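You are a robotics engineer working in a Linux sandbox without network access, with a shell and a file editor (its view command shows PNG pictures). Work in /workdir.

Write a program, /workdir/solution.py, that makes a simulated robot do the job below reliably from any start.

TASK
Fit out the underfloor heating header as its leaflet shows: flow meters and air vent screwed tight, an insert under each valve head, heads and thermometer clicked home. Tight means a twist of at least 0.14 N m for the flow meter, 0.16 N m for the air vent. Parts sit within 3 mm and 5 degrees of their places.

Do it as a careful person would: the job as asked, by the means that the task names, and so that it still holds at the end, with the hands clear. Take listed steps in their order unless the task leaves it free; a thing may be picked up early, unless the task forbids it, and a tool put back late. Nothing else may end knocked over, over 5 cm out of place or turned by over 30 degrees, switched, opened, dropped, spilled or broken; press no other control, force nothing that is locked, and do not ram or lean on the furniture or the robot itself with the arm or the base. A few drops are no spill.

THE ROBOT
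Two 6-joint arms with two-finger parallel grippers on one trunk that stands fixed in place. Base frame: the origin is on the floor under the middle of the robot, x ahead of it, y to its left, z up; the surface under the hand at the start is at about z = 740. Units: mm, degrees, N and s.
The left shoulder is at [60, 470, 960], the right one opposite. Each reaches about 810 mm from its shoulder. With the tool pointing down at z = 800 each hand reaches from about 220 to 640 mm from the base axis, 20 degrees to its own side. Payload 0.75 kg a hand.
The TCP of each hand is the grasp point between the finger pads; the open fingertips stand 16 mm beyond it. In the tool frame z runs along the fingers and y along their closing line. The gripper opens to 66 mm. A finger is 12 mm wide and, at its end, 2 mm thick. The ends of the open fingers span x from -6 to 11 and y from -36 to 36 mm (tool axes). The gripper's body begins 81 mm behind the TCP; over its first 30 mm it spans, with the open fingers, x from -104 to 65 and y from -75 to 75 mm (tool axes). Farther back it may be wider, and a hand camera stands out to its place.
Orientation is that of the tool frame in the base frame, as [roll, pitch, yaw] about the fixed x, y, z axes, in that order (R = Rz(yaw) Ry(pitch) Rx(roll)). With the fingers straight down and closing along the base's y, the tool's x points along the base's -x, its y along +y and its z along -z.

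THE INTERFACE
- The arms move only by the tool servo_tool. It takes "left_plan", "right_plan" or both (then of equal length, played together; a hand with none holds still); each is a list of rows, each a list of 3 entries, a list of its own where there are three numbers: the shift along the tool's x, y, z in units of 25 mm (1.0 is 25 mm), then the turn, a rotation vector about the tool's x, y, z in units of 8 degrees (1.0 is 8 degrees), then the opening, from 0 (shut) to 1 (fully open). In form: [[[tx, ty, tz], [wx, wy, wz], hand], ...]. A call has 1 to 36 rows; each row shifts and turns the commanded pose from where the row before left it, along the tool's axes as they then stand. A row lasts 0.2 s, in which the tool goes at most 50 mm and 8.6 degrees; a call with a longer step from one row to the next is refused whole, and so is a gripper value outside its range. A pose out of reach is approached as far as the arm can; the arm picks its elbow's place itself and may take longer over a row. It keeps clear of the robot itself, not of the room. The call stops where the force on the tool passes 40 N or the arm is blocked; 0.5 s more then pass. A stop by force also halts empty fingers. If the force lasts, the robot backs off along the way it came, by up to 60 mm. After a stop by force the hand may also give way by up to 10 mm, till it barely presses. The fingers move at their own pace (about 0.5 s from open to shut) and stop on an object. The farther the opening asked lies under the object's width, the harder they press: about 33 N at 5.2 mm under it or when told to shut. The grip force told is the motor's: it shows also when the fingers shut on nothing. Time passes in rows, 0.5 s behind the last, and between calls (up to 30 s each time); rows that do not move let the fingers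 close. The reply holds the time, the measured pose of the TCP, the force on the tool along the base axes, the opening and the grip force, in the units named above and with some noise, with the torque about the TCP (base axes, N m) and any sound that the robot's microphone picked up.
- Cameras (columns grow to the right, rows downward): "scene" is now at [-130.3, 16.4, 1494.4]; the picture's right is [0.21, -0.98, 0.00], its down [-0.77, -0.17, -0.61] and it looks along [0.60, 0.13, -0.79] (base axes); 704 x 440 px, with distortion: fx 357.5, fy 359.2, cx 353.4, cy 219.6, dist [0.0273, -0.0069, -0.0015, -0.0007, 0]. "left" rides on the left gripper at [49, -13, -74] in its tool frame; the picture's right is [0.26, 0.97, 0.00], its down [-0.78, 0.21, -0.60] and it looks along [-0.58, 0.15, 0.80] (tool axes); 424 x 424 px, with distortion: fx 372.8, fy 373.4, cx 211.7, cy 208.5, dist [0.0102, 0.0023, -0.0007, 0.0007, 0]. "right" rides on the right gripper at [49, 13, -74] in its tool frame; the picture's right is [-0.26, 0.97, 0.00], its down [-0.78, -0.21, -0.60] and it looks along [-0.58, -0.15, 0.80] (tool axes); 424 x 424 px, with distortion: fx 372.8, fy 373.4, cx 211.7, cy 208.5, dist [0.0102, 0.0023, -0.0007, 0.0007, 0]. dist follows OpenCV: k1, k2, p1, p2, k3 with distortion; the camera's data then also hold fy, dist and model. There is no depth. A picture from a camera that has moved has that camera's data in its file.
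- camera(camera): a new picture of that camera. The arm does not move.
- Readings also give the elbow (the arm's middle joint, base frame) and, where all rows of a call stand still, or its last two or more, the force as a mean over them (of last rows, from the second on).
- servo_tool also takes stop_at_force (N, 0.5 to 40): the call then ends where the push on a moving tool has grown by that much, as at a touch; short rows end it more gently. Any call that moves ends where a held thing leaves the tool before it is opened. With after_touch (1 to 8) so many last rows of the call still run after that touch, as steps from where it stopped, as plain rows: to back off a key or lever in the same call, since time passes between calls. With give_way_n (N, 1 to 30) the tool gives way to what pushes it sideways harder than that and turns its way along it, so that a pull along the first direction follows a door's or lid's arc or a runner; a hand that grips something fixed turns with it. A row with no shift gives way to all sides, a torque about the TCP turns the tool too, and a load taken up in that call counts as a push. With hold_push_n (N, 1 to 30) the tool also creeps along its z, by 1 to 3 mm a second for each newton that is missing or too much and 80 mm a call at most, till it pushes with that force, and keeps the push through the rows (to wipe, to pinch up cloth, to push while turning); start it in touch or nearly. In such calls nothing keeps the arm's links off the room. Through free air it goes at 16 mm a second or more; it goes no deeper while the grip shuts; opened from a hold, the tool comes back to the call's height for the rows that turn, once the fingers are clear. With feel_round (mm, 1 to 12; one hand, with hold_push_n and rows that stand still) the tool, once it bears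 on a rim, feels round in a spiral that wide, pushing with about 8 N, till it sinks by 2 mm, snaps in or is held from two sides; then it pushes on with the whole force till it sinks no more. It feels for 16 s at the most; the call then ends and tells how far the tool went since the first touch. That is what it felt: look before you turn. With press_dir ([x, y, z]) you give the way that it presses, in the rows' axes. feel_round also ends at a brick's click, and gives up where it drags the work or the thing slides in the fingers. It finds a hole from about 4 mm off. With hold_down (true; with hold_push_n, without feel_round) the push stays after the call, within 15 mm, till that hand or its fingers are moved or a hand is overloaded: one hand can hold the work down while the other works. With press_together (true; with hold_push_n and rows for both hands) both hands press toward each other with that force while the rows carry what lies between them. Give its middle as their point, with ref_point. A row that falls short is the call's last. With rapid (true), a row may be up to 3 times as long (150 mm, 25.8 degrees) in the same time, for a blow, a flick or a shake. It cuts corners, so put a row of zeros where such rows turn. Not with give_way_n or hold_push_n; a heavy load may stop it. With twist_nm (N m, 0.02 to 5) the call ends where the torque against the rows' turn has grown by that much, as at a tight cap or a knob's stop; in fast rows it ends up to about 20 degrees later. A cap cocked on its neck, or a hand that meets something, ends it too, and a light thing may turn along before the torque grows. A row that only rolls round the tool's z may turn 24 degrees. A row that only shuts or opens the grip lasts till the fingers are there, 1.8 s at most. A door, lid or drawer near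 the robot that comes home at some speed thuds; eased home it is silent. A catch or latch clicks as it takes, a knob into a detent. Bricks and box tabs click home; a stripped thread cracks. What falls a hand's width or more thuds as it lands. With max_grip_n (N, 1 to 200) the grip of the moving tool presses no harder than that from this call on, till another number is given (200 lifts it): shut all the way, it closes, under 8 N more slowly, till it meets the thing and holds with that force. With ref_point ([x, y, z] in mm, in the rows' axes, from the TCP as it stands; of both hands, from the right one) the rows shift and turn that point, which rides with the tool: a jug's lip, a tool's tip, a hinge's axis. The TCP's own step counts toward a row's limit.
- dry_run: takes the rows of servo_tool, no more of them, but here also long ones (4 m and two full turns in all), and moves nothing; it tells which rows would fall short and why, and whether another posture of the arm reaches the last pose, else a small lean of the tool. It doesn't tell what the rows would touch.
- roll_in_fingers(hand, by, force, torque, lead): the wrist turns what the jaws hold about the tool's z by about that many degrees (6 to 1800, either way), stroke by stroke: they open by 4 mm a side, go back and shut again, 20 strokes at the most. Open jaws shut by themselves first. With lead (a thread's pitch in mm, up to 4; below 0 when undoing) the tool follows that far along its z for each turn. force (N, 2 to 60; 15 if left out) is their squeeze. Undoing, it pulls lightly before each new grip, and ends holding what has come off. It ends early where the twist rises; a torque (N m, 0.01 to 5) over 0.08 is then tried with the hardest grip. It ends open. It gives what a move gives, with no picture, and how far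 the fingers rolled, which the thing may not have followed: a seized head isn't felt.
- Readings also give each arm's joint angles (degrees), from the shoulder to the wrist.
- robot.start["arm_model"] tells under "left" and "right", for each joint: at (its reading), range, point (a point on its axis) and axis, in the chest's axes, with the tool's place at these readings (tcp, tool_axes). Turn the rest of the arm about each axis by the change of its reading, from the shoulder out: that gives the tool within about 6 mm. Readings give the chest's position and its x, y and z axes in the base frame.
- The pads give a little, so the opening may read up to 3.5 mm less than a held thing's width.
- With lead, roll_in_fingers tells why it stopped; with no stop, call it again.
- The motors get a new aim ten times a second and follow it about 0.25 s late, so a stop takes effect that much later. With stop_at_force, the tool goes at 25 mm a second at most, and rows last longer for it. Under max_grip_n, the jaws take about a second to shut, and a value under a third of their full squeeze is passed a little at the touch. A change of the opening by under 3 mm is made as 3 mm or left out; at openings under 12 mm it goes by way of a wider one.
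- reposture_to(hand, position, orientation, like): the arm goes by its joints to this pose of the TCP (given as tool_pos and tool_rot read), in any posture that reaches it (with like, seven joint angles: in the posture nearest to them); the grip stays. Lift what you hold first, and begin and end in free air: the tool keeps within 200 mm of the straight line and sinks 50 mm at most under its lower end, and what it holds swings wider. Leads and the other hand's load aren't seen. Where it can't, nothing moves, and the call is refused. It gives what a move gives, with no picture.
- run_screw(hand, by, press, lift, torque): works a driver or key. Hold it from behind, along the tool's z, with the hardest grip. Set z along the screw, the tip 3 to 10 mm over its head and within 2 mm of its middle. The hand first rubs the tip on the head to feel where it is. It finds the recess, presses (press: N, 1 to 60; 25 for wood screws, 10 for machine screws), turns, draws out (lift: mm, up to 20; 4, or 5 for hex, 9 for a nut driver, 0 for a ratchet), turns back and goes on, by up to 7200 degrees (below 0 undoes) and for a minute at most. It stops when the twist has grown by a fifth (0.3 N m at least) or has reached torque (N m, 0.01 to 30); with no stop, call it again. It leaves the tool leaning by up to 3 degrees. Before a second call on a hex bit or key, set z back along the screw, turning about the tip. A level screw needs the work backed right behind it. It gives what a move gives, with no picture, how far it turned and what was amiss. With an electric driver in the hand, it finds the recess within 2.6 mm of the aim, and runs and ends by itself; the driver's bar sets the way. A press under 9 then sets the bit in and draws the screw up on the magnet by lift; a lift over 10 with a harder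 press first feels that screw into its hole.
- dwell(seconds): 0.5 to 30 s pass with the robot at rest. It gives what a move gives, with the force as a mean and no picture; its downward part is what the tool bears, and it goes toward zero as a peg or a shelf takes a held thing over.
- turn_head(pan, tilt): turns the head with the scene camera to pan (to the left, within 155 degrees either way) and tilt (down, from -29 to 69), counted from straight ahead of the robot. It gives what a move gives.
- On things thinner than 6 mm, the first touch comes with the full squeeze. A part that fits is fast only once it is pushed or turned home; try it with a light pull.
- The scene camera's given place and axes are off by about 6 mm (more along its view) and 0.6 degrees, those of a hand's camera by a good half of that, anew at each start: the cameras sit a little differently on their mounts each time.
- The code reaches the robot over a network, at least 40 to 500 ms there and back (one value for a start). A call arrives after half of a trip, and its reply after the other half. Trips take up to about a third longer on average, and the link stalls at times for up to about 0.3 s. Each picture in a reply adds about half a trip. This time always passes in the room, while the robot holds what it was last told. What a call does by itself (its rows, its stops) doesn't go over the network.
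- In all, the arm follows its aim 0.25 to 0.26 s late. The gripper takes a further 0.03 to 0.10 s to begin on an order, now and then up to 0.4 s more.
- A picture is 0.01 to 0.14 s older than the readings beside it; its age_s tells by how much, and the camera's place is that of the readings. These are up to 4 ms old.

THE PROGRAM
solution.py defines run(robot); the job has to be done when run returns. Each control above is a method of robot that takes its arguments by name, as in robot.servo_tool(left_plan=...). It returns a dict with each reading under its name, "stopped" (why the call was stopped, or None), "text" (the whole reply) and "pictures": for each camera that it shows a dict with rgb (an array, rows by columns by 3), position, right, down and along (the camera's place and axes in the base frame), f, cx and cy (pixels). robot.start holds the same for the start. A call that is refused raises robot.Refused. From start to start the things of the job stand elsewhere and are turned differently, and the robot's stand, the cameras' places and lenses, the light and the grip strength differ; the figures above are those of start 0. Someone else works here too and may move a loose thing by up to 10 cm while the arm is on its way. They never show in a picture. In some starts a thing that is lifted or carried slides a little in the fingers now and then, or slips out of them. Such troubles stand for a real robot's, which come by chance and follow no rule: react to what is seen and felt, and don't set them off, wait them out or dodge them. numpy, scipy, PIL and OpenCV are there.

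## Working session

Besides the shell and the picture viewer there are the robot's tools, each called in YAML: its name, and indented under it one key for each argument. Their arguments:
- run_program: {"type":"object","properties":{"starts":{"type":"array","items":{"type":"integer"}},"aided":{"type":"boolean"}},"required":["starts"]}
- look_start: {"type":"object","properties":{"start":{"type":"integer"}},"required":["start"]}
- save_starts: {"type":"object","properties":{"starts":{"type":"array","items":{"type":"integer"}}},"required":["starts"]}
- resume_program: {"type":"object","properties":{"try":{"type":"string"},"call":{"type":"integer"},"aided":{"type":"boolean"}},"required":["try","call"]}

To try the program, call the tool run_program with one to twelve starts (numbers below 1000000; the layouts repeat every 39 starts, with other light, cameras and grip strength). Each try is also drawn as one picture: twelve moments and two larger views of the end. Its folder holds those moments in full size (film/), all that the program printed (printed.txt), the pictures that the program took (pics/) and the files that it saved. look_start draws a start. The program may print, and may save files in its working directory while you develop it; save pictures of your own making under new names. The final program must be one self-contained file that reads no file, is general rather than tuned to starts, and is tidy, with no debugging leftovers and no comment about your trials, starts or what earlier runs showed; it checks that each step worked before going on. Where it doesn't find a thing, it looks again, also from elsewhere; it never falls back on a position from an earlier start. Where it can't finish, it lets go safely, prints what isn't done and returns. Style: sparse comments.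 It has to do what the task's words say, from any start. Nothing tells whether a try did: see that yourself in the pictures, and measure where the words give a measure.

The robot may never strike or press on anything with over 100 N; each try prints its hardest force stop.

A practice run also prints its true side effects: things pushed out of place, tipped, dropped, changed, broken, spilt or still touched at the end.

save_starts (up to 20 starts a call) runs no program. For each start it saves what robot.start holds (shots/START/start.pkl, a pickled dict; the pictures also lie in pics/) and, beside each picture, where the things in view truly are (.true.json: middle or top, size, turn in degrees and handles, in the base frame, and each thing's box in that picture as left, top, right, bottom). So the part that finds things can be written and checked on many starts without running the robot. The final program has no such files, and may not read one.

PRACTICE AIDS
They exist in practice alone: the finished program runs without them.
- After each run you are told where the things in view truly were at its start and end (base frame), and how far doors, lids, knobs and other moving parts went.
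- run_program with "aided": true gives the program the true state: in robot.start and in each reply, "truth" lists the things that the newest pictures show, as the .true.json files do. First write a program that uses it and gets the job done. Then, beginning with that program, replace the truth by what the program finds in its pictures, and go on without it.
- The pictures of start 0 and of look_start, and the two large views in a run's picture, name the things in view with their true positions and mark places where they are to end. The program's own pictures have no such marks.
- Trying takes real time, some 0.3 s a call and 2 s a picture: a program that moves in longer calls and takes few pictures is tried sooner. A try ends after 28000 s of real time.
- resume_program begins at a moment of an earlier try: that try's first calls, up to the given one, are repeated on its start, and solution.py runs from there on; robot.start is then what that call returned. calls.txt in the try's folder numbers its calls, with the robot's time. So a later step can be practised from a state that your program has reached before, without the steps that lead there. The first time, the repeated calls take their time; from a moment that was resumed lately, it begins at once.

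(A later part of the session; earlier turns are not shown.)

```bash
cd /workdir && ls -la . src tmp | head -100 && cat build.py && wc -l src/*.py
```

```text
.:
total 88
drwxr-xr-x  8 agent agent  4096 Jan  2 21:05 .
drwxr-xr-x 22 root  root   4096 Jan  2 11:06 ..
-rw-r--r--  1 agent agent   227 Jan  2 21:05 build.py
drwxr-xr-x  2 agent agent  4096 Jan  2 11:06 pics
drwxr-xr-x 29 agent agent  4096 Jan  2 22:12 runs
drwxr-xr-x 42 agent agent  4096 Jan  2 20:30 shots
-rw-r--r--  1 agent agent 47992 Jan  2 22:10 solution.py
drwxr-xr-x  2 agent agent  4096 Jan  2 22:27 src
drwxr-xr-x  3 agent agent  4096 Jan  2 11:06 start0
drwxr-xr-x  2 agent agent  4096 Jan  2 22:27 tmp

src:
total 100
drwxr-xr-x 2 agent agent  4096 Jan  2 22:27 .
drwxr-xr-x 8 agent agent  4096 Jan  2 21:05 ..
-rw-r--r-- 1 agent agent  5690 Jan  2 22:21 a_geom.py
-rw-r--r-- 1 agent agent  6860 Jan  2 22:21 b_solids.py
-rw-r--r-- 1 agent agent  6198 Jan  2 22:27 c_things.py
-rw-r--r-- 1 agent agent  9541 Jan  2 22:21 d_sight.py
-rw-r--r-- 1 agent agent 12370 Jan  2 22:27 e_arm.py
-rw-r--r-- 1 agent agent  5798 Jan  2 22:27 f_calib.py
-rw-r--r-- 1 agent agent  8935 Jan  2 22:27 g_find.py
-rw-r--r-- 1 agent agent  8810 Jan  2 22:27 h_plan.py
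-rw-r--r-- 1 agent agent  7493 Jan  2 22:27 i_site.py

tmp:
total 32424
drwxr-xr-x 2 agent agent    4096 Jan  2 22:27 .
drwxr-xr-x 8 agent agent    4096 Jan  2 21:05 ..
-rw-r--r-- 1 agent agent 1276531 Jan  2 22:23 a.png
-rw-r--r-- 1 agent agent 3185517 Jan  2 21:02 b.png
-rw-r--r-- 1 agent agent    2949 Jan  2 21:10 ba.py
-rw-r--r-- 1 agent agent    1373 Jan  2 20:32 base0.py
-rw-r--r-- 1 agent agent    2839 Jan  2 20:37 base1.py
-rw-r--r-- 1 agent agent 3208042 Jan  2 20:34 c.png
-rw-r--r-- 1 agent agent    1941 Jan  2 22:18 col.py
-rw-r--r-- 1 agent agent     747 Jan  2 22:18 col2.py
-rw-r--r-- 1 agent agent    2361 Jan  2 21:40 dev.py
-rw-r--r-- 1 agent agent    1108 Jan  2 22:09 dist.py
-rw-r--r-- 1 agent agent    2047 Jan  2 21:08 err2.py
-rw-r--r-- 1 agent agent    1975 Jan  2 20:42 errfit.py
-rw-r--r-- 1 agent agent    2488 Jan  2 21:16 exp1.py
-rw-r--r-- 1 agent agent    3155 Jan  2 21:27 exp2.py
-rw-r--r-- 1 agent agent    1114 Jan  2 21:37 exp3.py
-rw-r--r-- 1 agent agent    3593 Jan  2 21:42 exp4.py
-rw-r--r-- 1 agent agent    2436 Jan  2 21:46 exp5.py
-rw-r--r-- 1 agent agent    1172 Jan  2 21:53 exp6.py
-rw-r--r-- 1 agent agent    2172 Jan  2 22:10 exp7.py
-rw-r--r-- 1 agent agent    2892 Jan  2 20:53 exp_lag.py
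-rw-r--r-- 1 agent agent    2354 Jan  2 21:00 fing.py
-rw-r--r-- 1 agent agent     390 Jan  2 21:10 fing2.py
-rw-r--r-- 1 agent agent     291 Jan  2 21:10 fing3.pkl
-rw-r--r-- 1 agent agent    1759 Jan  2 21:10 fing3.py
-rw-r--r-- 1 agent agent    1341 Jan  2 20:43 gauge.py
-rw-r--r-- 1 agent agent    1627 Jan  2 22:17 gt.py
-rw-r--r-- 1 agent agent    3918 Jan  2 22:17 gt0.pkl
-rw-r--r-- 1 agent agent    3973 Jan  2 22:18 gt0.txt
-rw-r--r-- 1 agent agent    3918 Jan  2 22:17 gt1.pkl
-rw-r--r-- 1 agent agent    4003 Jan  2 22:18 gt1.txt
-rw-r--r-- 1 agent agent    3918 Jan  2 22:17 gt14.pkl
-rw-r--r-- 1 agent agent    3918 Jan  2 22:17 gt15.pkl
-rw-r--r-- 1 agent agent    3918 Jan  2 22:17 gt2.pkl
-rw-r--r-- 1 agent agent    3918 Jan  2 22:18 gt24.pkl
-rw-r--r-- 1 agent agent    3918 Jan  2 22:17 gt25.pkl
-rw-r--r-- 1 agent agent    3918 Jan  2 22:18 gt29.pkl
-rw-r--r-- 1 agent agent    3918 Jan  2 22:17 gt3.pkl
-rw-r--r-- 1 agent agent    3918 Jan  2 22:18 gt36.pkl
-rw-r--r-- 1 agent agent    3918 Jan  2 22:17 gt8.pkl
-rw-r--r-- 1 agent agent    3918 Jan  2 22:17 gt9.pkl
-rw-r--r-- 1 agent agent    9916 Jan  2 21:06 hdr.pkl
-rw-r--r-- 1 agent agent    2784 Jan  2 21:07 hdr.py
-rw-r--r-- 1 agent agent     564 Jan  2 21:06 hdr2.py
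-rw-r--r-- 1 agent agent    9979 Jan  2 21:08 hdr3.pkl
-rw-r--r-- 1 agent agent    1436 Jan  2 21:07 hdr3.py
-rw-r--r-- 1 agent agent    1994 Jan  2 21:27 hxy.pkl
-rw-r--r-- 1 agent agent    1046 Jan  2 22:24 kp.py
-rw-r--r-- 1 agent agent     984 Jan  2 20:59 lag.py
-rw-r--r-- 1 agent agent    1099 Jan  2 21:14 lag2.py
-rw-r--r-- 1 agent agent     551 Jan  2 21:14 lag3.py
-rw-r--r-- 1 agent agent    3014 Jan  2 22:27 lib.py
-rw-r--r-- 1 agent agent     716 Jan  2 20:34 mont.py
-rw-r--r-- 1 agent agent    2197 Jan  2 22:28 o0.txt
-rw-r--r-- 1 agent agent     769 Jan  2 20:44 o1.py
-rw-r--r-- 1 agent agent    2426 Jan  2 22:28 o1.txt
-rw-r--r-- 1 agent agent     645 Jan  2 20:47 o2.py
-rw-r--r-- 1 agent agent    1556 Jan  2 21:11 p1.py
-rw-r--r-- 1 agent agent    3653 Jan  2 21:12 p2.py
-rw-r--r-- 1 agent agent     477 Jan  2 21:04 rects.py
-rw-r--r-- 1 agent agent     182 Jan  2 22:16 s1.py
-rw-r--r-- 1 agent agent    3885 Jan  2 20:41 sfm.py
-rw-r--r-- 1 agent agent     502 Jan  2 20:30 sheet.py
-rw-r--r-- 1 agent agent 3402879 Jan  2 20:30 sheet0.png
-rw-r--r-- 1 agent agent 3772957 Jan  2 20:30 sheet12.png
-rw-r--r-- 1 agent agent 3821732 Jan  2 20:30 sheet18.png
-rw-r--r-- 1 agent agent 3570922 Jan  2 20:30 sheet24.png
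-rw-r--r-- 1 agent agent 3500149 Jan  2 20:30 sheet30.png
-rw-r--r-- 1 agent agent 3574473 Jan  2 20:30 sheet36.png
import glob,sys
def source(extra=()):
    return '\n\n'.join(open(f).read() for f in sorted(glob.glob('/workdir/src/*.py'))+list(extra))
if __name__=='__main__':
    open('/workdir/solution.py','w').write(source(sys.argv[1:]))
  169 src/a_geom.py
  154 src/b_solids.py
  114 src/c_things.py
  187 src/d_sight.py
  242 src/e_arm.py
  110 src/f_calib.py
  160 src/g_find.py
  191 src/h_plan.py
  145 src/i_site.py
 1472 total
```

```bash
cd /workdir && cat src/a_geom.py src/b_solids.py src/c_things.py
```

```text
import copy
import functools
import itertools

import cv2
import numpy as np
from scipy.optimize import least_squares, nnls
from scipy.spatial import ConvexHull
from scipy.spatial.transform import Rotation

EX, EY, EZ = np.eye(3)
norm = np.linalg.norm


class Trouble(Exception):
    """A step did not work."""


# ---------------------------------------------------------------- geometry

def unit(v):
    v = np.asarray(v, float)
    return v / np.maximum(norm(v, axis=-1, keepdims=True), 1e-12)


def turn(v):
    return Rotation.from_rotvec(np.radians(v).reshape(-1, 3)).as_matrix().reshape(np.shape(v) + (3,))


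def turn_of(R):
    return np.degrees(Rotation.from_matrix(R).as_rotvec())


def about(axis, deg):
    return turn(np.asarray(deg, float)[..., None] * axis)


def wrap(deg):
    return (deg + 180.0) % 360.0 - 180.0


def angle(a, b):
    return np.degrees(np.arccos(np.clip(np.sum(unit(a) * unit(b), -1), -1, 1)))


def heading(deg):
    a = np.radians(deg)
    return np.stack([np.cos(a), np.sin(a), 0 * a], -1)


def bearing(v):
    return np.degrees(np.arctan2(v[..., 1], v[..., 0]))


def pose(R=None, p=(0, 0, 0)):
    R, p = np.eye(3) if R is None else np.asarray(R), np.asarray(p, float)
    T = np.zeros(np.broadcast_shapes(R.shape[:-2], p.shape[:-1]) + (4, 4))
    T[..., :3, :3], T[..., :3, 3], T[..., 3, 3] = R, p, 1
    return T


def inv(T):
    R = np.swapaxes(T[..., :3, :3], -1, -2)
    return pose(R, -(R @ T[..., :3, 3:])[..., 0])


def apply(T, P):
    return P @ np.swapaxes(T[..., :3, :3], -1, -2) + (T[..., None, :3, 3] if T.ndim > 2 else T[:3, 3])


def twist(x):
    return pose(turn(x[3:6]), x[:3])


def twist_of(T):
    return np.r_[T[:3, 3], turn_of(T[:3, :3])]


def shifted(T, d):
    return pose(T[..., :3, :3], T[..., :3, 3] + d)


def swing_to(a, b):
    """The shortest turn that takes direction a to direction b."""
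    n = np.cross(a, b)
    if norm(n) < 1e-6:
        n = np.cross(a, [0.3, 0.5, 0.8])
    return turn(unit(n) * angle(a, b))


def along(p, axis):
    return pose(swing_to(EZ, axis), p)


def blend(A, B, f):
    f = np.asarray(f, float)[..., None]
    return pose(A[:3, :3] @ turn(f * turn_of(A[:3, :3].T @ B[:3, :3])), A[:3, 3] + f * (B[:3, 3] - A[:3, 3]))


def grid(*ranges):
    return np.stack(np.meshgrid(*ranges, indexing="ij"), -1).reshape(-1, len(ranges))


def span(reach, step):
    return np.arange(-reach, reach + step / 2, step)


# ---------------------------------------------------------------- kinematics

JOINTS = [0, 1, 3, 4, 5, 6]


class Chain:
    """Yaw, shoulder, elbow and a roll-pitch-roll wrist; all angles in degrees."""

    def __init__(self, model, chest):
        at, point = np.array(model["at"])[JOINTS], np.array(model["point"])[JOINTS]
        self.limits = np.array(model["range"])[JOINTS]
        self.sign = np.sign(model["axis"][0][2])
        self.shoulder = point[1] + np.round(chest, -1)
        self.upper, self.fore = norm(point[2] - point[1]), norm(point[4] - point[2])
        self.hand = norm(model["tcp"] - point[4])
        upper = point[2] - point[1]
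        self.crook = np.degrees(np.arctan2(upper @ heading(self.sign * at[0]), upper[2])) - at[1]

    def frames(self, q):
        q = np.asarray(q, float)
        base = about(EZ, self.sign * q[..., 0])
        elbow = self.shoulder + self.upper * (base @ about(EY, q[..., 1] + self.crook))[..., 2]
        fore = base @ about(EY, q[..., 1] + q[..., 2])
        wrist = elbow + self.fore * fore[..., 2]
        rolled = fore @ about(EZ, self.sign * q[..., 3])
        R = rolled @ about(EY, q[..., 4]) @ about(EZ, self.sign * q[..., 5])
        return pose(R, wrist + self.hand * R[..., 2]), base, elbow, wrist, rolled

    def forward(self, q):
        return self.frames(q)[0]

    def jacobian(self, q):
        """Shift (mm) and turn (degrees) of the tool for one degree of each joint."""
        T, base, elbow, wrist, rolled = self.frames(q)
        s = self.sign
        axes = np.array([s * EZ, base[:, 1], base[:, 1], s * rolled[:, 2], rolled[:, 1], s * T[:3, 2]])
        points = np.array([self.shoulder, self.shoulder, elbow, wrist, wrist, wrist])
        return np.vstack([np.radians(np.cross(axes, T[:3, 3] - points)).T, axes.T])

    def load(self, q):
        """A rough measure of the weight that each joint bears."""
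        T, base, elbow, wrist, rolled = self.frames(q)
        z = T[..., :3, 2]
        e, w, h = (np.sum((p - self.shoulder) * base[..., 0], -1) for p in (elbow, wrist, wrist + 80 * z))
        tip = [-np.cross(axis, z)[..., 2] for axis in (self.sign * rolled[..., 2], rolled[..., 1])]
        return np.stack([0 * e, (h + 0.4 * w + 0.8 * e) / 1000, (h + 0.4 * w - 1.4 * e) / 500, *tip, 0 * e], -1)

    def inverse(self, T):
        """Joint angles with the elbow up and the wrist bent down; NaN out of reach."""
        R = T[..., :3, :3]
        w = T[..., :3, 3] - self.hand * R[..., 2] - self.shoulder
        d, a, b = norm(w, axis=-1), self.upper, self.fore
        with np.errstate(invalid="ignore"):
            bend = np.degrees(np.arccos((d * d - a * a - b * b) / (2 * a * b)))
            lift = np.degrees(np.arccos((d * d + a * a - b * b) / (2 * a * d)))
        slope = np.degrees(np.arccos(w[..., 2] / d)) - np.nan_to_num(lift)
        W = np.swapaxes(about(EZ, bearing(w)) @ about(EY, slope + np.nan_to_num(bend)), -1, -2) @ R
        roll = np.degrees(np.arctan2(W[..., 1, 2], W[..., 0, 2]))
        spin = np.degrees(np.arctan2(W[..., 2, 1], -W[..., 2, 0]))
        pitch = np.degrees(np.arccos(np.clip(W[..., 2, 2], -1, 1)))
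        s = self.sign
        return np.stack([s * bearing(w), slope - self.crook, bend + self.crook, s * roll, pitch, s * spin], -1)
# ---------------------------------------------------------------- solids

TABLE, BRASS, BORE, STEEL, RED, BLUE, WOOD, WHITE, GREY, BLACK, GLASS, PAPER, HAND, MAT, OTHER = range(15)


class Round:
    """A cone or cylinder about the z axis of `at`; `bore` is (diameter, chamfer, material) of a hole in its top."""

    def __init__(self, stuff, z0, z1, d0, d1=None, at=None, bore=None):
        self.z, self.r = np.array([z0, z1], float), np.array([d0, d0 if d1 is None else d1]) / 2
        self.stuff = np.array([stuff, stuff, bore[2] if bore else stuff])
        self.at = np.eye(4) if at is None else at
        self.back = inv(self.at)
        self.slope = (self.r[1] - self.r[0]) / (z1 - z0)
        self.middle = apply(self.at, EZ * self.z.mean())
        self.size = np.hypot(self.r.max(), (z1 - z0) / 2)
        self.mouth = [(z1, bore[0] / 2 + bore[1]), (z1 - bore[1], bore[0] / 2)] if bore else []

    def radius(self, z):
        return self.r[0] + self.slope * (z - self.z[0])

    def entry(self, eye, rays):
        o, d = apply(self.back, eye), rays @ self.at[:3, :3]

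        def disc(z, r):
            t = (z - o[2]) / d[:, 2]
            return t, norm(o[:2] + t[:, None] * d[:, :2], axis=1) <= r

        r, k = self.radius(o[2]), self.slope * d[:, 2]
        a, b = d[:, 0] ** 2 + d[:, 1] ** 2 - k * k, d[:, :2] @ o[:2] - r * k
        with np.errstate(all="ignore"):
            side = (-b - np.sqrt(b * b - a * (o[:2] @ o[:2] - r * r))) / a
            z = o[2] + side * d[:, 2]
            end = (d[:, 2] < 0).astype(int)
            cap, on = disc(self.z[end], self.r[end])
            depth, face = np.where(on, cap, np.where((z >= self.z[0]) & (z <= self.z[1]), side, np.inf)), on.astype(int)
            if self.mouth:
                on &= (end == 1) & disc(*self.mouth[0])[1]
                deep, through = disc(*self.mouth[1])
                depth[on], face[on] = deep[on], 1 + through[on]
        return depth, face

    def distance(self, P):
        P = apply(self.back, P)
        z = P[..., 2]
        out = np.hypot(P[..., 0], P[..., 1]) - self.radius(np.clip(z, *self.z))
        over = np.maximum(self.z[0] - z, z - self.z[1])
        return np.where((out > 0) & (over > 0), np.hypot(out, over), np.maximum(out, over))

    def edges(self, eye, step):
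        o, P, D = apply(self.back, eye), [], []
        for z, r in [*zip(self.z, self.r), *self.mouth]:
            n = 2 * int(np.pi * r / step + 2)
            h = heading(np.arange(n) * 360 / n)
            P.append(r * h + z * EZ)
            D.append(np.cross(EZ, h))
        c = self.radius(o[2]) / max(norm(o[:2]), 1e-6)
        n = int((self.z[1] - self.z[0]) / step + 0.6)
        if abs(c) < 1 and n:
            z = self.z[0] + (np.arange(n) + 0.5) / n * (self.z[1] - self.z[0])
            for h in heading(bearing(o) + np.degrees(np.arccos(c)) * np.array([1, -1])):
                P.append(self.radius(z)[:, None] * h + z[:, None] * EZ)
                D.append(np.tile(EZ + self.slope * h, (n, 1)))
        return apply(self.at, np.vstack(P)), np.vstack(D) @ self.at[:3, :3].T


class Facets:
    """The convex hull of some corners."""

    def __init__(self, stuff, corners):
        self.corners = np.array(corners, float)
        planes = ConvexHull(self.corners).equations
        self.planes = planes[np.unique(np.round(planes, 4) + 0.0, axis=0, return_index=True)[1]]
        self.stuff = np.full(len(self.planes), stuff)
        on = (np.abs(self.corners @ self.planes[:, :3].T + self.planes[:, 3]) < 1e-3).astype(int)
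        self.lines = self.corners[np.argwhere(np.triu(on @ on.T >= 2, 1))]
        self.middle = self.corners.mean(0)
        self.size = norm(self.corners - self.middle, axis=1).max()

    def entry(self, eye, rays):
        rate = rays @ self.planes[:, :3].T + 1e-12
        t = -(self.planes[:, :3] @ eye + self.planes[:, 3]) / rate
        near = np.where(rate < 0, t, -np.inf)
        hit = near.max(1) < np.where(rate > 0, t, np.inf).min(1)
        return np.where(hit, near.max(1), np.inf), near.argmax(1)

    def distance(self, P):
        return (P @ self.planes[:, :3].T + self.planes[:, 3]).max(-1)

    def edges(self, eye, step):
        P, D = [], []
        for a, b in self.lines:
            n = int(norm(b - a) / step + 0.6)
            P.append(a + (np.arange(n)[:, None] + 0.5) / max(n, 1) * (b - a))
            D.append(np.tile(b - a, (n, 1)))
        return np.vstack(P), unit(np.vstack(D))


def box(stuff, xs, ys, zs):
    return Facets(stuff, list(itertools.product(xs, ys, zs)))


def nut(stuff, z0, z1, across, at):
    ring = across / 2 * heading(np.arange(6) * 60.0)
    return Facets(stuff, apply(at, np.vstack([ring + z0 * EZ, ring + z1 * EZ])))


def lathe(z, steps, at=None):
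    """Pieces stacked from z upward; a step is (stuff, length, diameter[, upper diameter])."""
    tops = z + np.cumsum([s[1] for s in steps])
    return [Round(s[0], top - s[1], top, *s[2:], at=at) for s, top in zip(steps, tops)]


class Body:
    """Pieces that stand at a pose."""

    def __init__(self, pieces, T=None):
        self.pieces, self.T = pieces, np.eye(4) if T is None else T


def gaps(P, bodies, cap=30.0):
    """Distance of each point to the nearest body, up to `cap`."""
    flat = P.reshape(-1, 3)
    gap = np.full(len(flat), cap)
    for body in bodies:
        middles, sizes = np.array([p.middle for p in body.pieces]), np.array([p.size for p in body.pieces])
        middle = middles.mean(0)
        reach = (norm(middles - middle, axis=1) + sizes).max() + cap
        middle = apply(body.T, middle)
        i = np.flatnonzero(np.abs(flat[:, 1] - middle[1]) < reach)
        i = i[np.square(flat[i] - middle).sum(1) < reach ** 2]
        local = apply(inv(body.T), flat[i])
        for piece in body.pieces if len(i) else ():
            j = np.flatnonzero(np.square(local - piece.middle).sum(1) < (piece.size + cap) ** 2)
            gap[i[j]] = np.minimum(gap[i[j]], piece.distance(local[j]))
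    return gap.reshape(P.shape[:-1])


def cast(bodies, eye, rays):
    """Depth, material, face and body that each ray meets first."""
    depth = np.full(len(rays), np.inf)
    stuff, face, owner = np.full(len(rays), OTHER), np.full(len(rays), -1), np.full(len(rays), -1)
    for k, body in enumerate(bodies):
        o, d = apply(inv(body.T), eye), rays @ body.T[:3, :3]
        for j, piece in enumerate(body.pieces):
            to = piece.middle - o
            room = to @ to - piece.size ** 2
            i = np.flatnonzero(d @ to > (np.sqrt(room) if room > 0 else -np.inf))
            if len(i):
                t, f = piece.entry(o, d[i])
                first = (t > 0) & (t < depth[i])
                i = i[first]
                depth[i], stuff[i], face[i], owner[i] = t[first], piece.stuff[f[first]], f[first] + 100 * j + 100000 * k, k
    return depth, stuff, face, owner
# ---------------------------------------------------------------- the things of the job

TOP = 740.0
RIM, FLOW_X, RETURN_X = 81.0, 42.0, -42.0
LOOPS_Y, END_Y = (85.0, 30.0, -25.0), -95.0


def header_pieces():
    """The header, from the middle of its board on the table; x away from the robot."""
    pieces = [box(WOOD, (-85.2, 85.2), (-149.9, 149.9), (0, 12)),
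              box(RED, (-2.5, 10.5), (-5, 65), (12, 12.4)), box(BLUE, (-80.5, -69.4), (-130, -60), (12, 12.4)),
              box(STEEL, (-66, 66), (105, 121), (12, 33.8)), box(STEEL, (-66, 66), (-68, -52), (12, 33.8))]
    for x, band, mouths in ((FLOW_X, RED, [(23.6, 13.8)] * 3 + [(21.6, 9.9)]),
                            (RETURN_X, BLUE, [(28, 16.2)] * 3 + [(17.6, 8.5)])):
        bar = along([x, 0, 45.1], EY)
        pieces += [Round(STEEL, -121.8, 124.8, 34, at=bar), Round(band, 104, 123, 34.4, at=bar),
                   nut(BRASS, 124.8, 145.9, 41.1, bar), nut(BRASS, -131.7, -121.8, 35.6, bar)]
        for y, (outer, inner) in zip(LOOPS_Y + (END_Y,), mouths):
            pieces.append(Round(BRASS, 53, RIM, outer, at=pose(None, [x, y, 0]), bore=(inner, 0.3, BORE)))
        for y in LOOPS_Y:
            outlet = along([x, y, 45.1], np.sign(x) * EX)
            pieces += [nut(BRASS, 14.6, 23.9, 23.6, outlet), Round(BRASS, 23.9, 36, 17, at=outlet)]
    return pieces + [Round(BRASS, 60.7, 69.2, 35.9, at=pose(None, [RETURN_X, y, 0])) for y in LOOPS_Y]


HEADER = header_pieces()
LEAFLET = [Facets(PAPER, [(x, y, z) for x, z in ((116, 0), (268, 265), (312, 265), (312, 0)) for y in (-210, 210)])]
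BENCH = [box(TABLE, (-250, 310), (-800, 800), (-30, 0))]
NEIGHBOURS = [box(OTHER, (-130, 40), (505, 800), (0, 35)), box(OTHER, (35, 110), (505, 620), (0, 85)),
              box(OTHER, (-130, 420), (610, 900), (0, 190)), box(OTHER, (-100, 30), (-800, -495), (0, 30)),
              box(OTHER, (-100, 110), (-900, -660), (0, 190)), box(OTHER, (310, 420), (-800, 800), (0, 40)),
              Facets(OTHER, apply(pose(None, [0, -738, 0]), LEAFLET[0].corners))]
BLOCKS = [[box(WOOD, (-55, 55), (-80, 80), (0, 20))], [box(WOOD, (-25, 25), (-62.5, 62.5), (0, 22))]]


class Kind:
    """A turned part; z runs from its lower end to its top.

    A grip is (z, diameter), the best one first; `rests` are the tilts at which it lies still on a table."""

    def __init__(self, name, pieces, grips, rests, seated, x, ys):
        self.name, self.pieces, self.grips, self.rests = name, pieces, grips, rests
        self.places = [np.array([x, y, seated]) for y in ys]
        self.length = max(p.middle[2] + np.ptp(p.z) / 2 for p in pieces)
        self.width = 2 * max(p.r.max() for p in pieces)
        self.middle = grips[0][0] * EZ
        self.skin = np.vstack([apply(p.at, r * heading(np.arange(0, 360, 30.0)) + z * EZ)
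                               for p in pieces if np.ptp(p.z) > 1 for z, r in zip(p.z, p.r)])
        self.sides = self.side_views()

    def side_views(self):
        """Points, their materials and the area that show from each 10 degrees between above and below."""
        views = []
        for R in about(EY, np.arange(0, 181, 10.0)):
            rays = unit(grid(span(50, 1.3), span(22, 1.3), [-400]) @ R.T)
            eye = self.middle + 400 * R[:, 2]
            depth, stuff, _, _ = cast([Body(self.pieces)], eye, rays)
            image = stuff.reshape(len(span(50, 1.3)), -1).astype(np.uint8)
            even = cv2.morphologyEx(image, cv2.MORPH_GRADIENT, np.ones((3, 3))).ravel() == 0
            hits = np.flatnonzero(np.isfinite(depth) & even)
            i = hits[np.linspace(0, len(hits) - 1, 64).astype(int)]
            views.append((eye + depth[i, None] * rays[i] - self.middle, stuff[i], np.isfinite(depth).sum() * 1.3 ** 2))
        return [np.array(x) for x in zip(*views)]

    def resting(self, tilt, yaw=0.0, spot=(0, 0, 0)):
        """Its pose when it lies with its middle over a spot."""
        R = about(EY, tilt)
        lift = -((self.skin - self.middle) @ R[2]).min()
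        return pose(about(EZ, yaw), spot) @ pose(R, lift * EZ - R @ self.middle)


METER = Kind("flow meter",
             lathe(0, [(BRASS, 13.6, 12.9), (RED, 21, 25.8), (RED, 0.9, 25.8, 23.8), (GLASS, 34, 14.8), (GLASS, 2, 14.8, 11)])
             + [Round(BLACK, z - 0.35, z + 0.35, 15) for z in 41.8 + 6 * np.arange(5)],
             [(25, 26), (29, 26), (52, 15)], [90], 68.5, FLOW_X, LOOPS_Y)
VENT = Kind("air vent",
            lathe(0, [(BRASS, 14, 9.2), (BRASS, 7.8, 21), (BRASS, 2, 27.2, 31.2), (BRASS, 38.2, 31.2), (BLACK, 9.4, 9.4)]),
            [(40, 31), (33, 31), (50, 31)], [90], 67, FLOW_X, [END_Y])
INSERT = Kind("valve insert",
              lathe(0, [(BRASS, 18.1, 14.9), (BRASS, 8.9, 22), (STEEL, 8.5, 2.8)]) + [Round(BLACK, 3.8, 6.5, 15.3)],
              [(23, 22), (25, 22)], [0, 79], 63, RETURN_X, LOOPS_Y)
HEAD = Kind("valve head",
            [Round(WHITE, -46.7, 0, 40, at=pose(about(EX, 180)), bore=(30, 0.1, GREY)), Round(GREY, 3, 9, 40.2)]
            + lathe(46.7, [(WHITE, 3.3, 40, 33.5), (BLUE, 3, 17.4)]),
            [(28, 40), (36, 40)], [90, 0, 180], 69, RETURN_X, LOOPS_Y)
THERMOMETER = Kind("thermometer", lathe(0, [(STEEL, 15, 7.6), (BLACK, 14, 40.2), (WHITE, 0.2, 37.4)]),
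                   [(22, 40), (24, 40)], [0, 43, 90, 180], 66, RETURN_X, [END_Y])
KINDS = [METER, VENT, INSERT, HEAD, THERMOMETER]


class Part(Body):
    def __init__(self, kind, T):
        super().__init__(kind.pieces, T)
        self.kind, self.quality, self.tries = kind, 1.0, 0

    @property
    def middle(self):
        return apply(self.T, self.kind.middle)

    @property
    def axis(self):
        return self.T[:3, 2]

    @property
    def foot(self):
        return self.T[:3, 3]


def fingers(opening, back=-34.8, grow=0.0):
    """Both fingers in the tool frame, from their tips to z = back."""
    tip = np.array([(x, y, 16.2 + grow) for x in (-2.4 - grow, 7.5 + grow) for y in (-grow, 1.8 + grow)])
    root = np.array([(x, y, -34.8) for x in (-20.6 - grow, 17.7 + grow) for y in (5.0 - grow, 24.4 + grow)])
    corners = np.vstack([tip, tip + (root - tip) * (16.2 - back) / 51]) + [0, opening / 2, 0]
    return [Facets(HAND, corners * [1, s, 1]) for s in (1, -1)]
```

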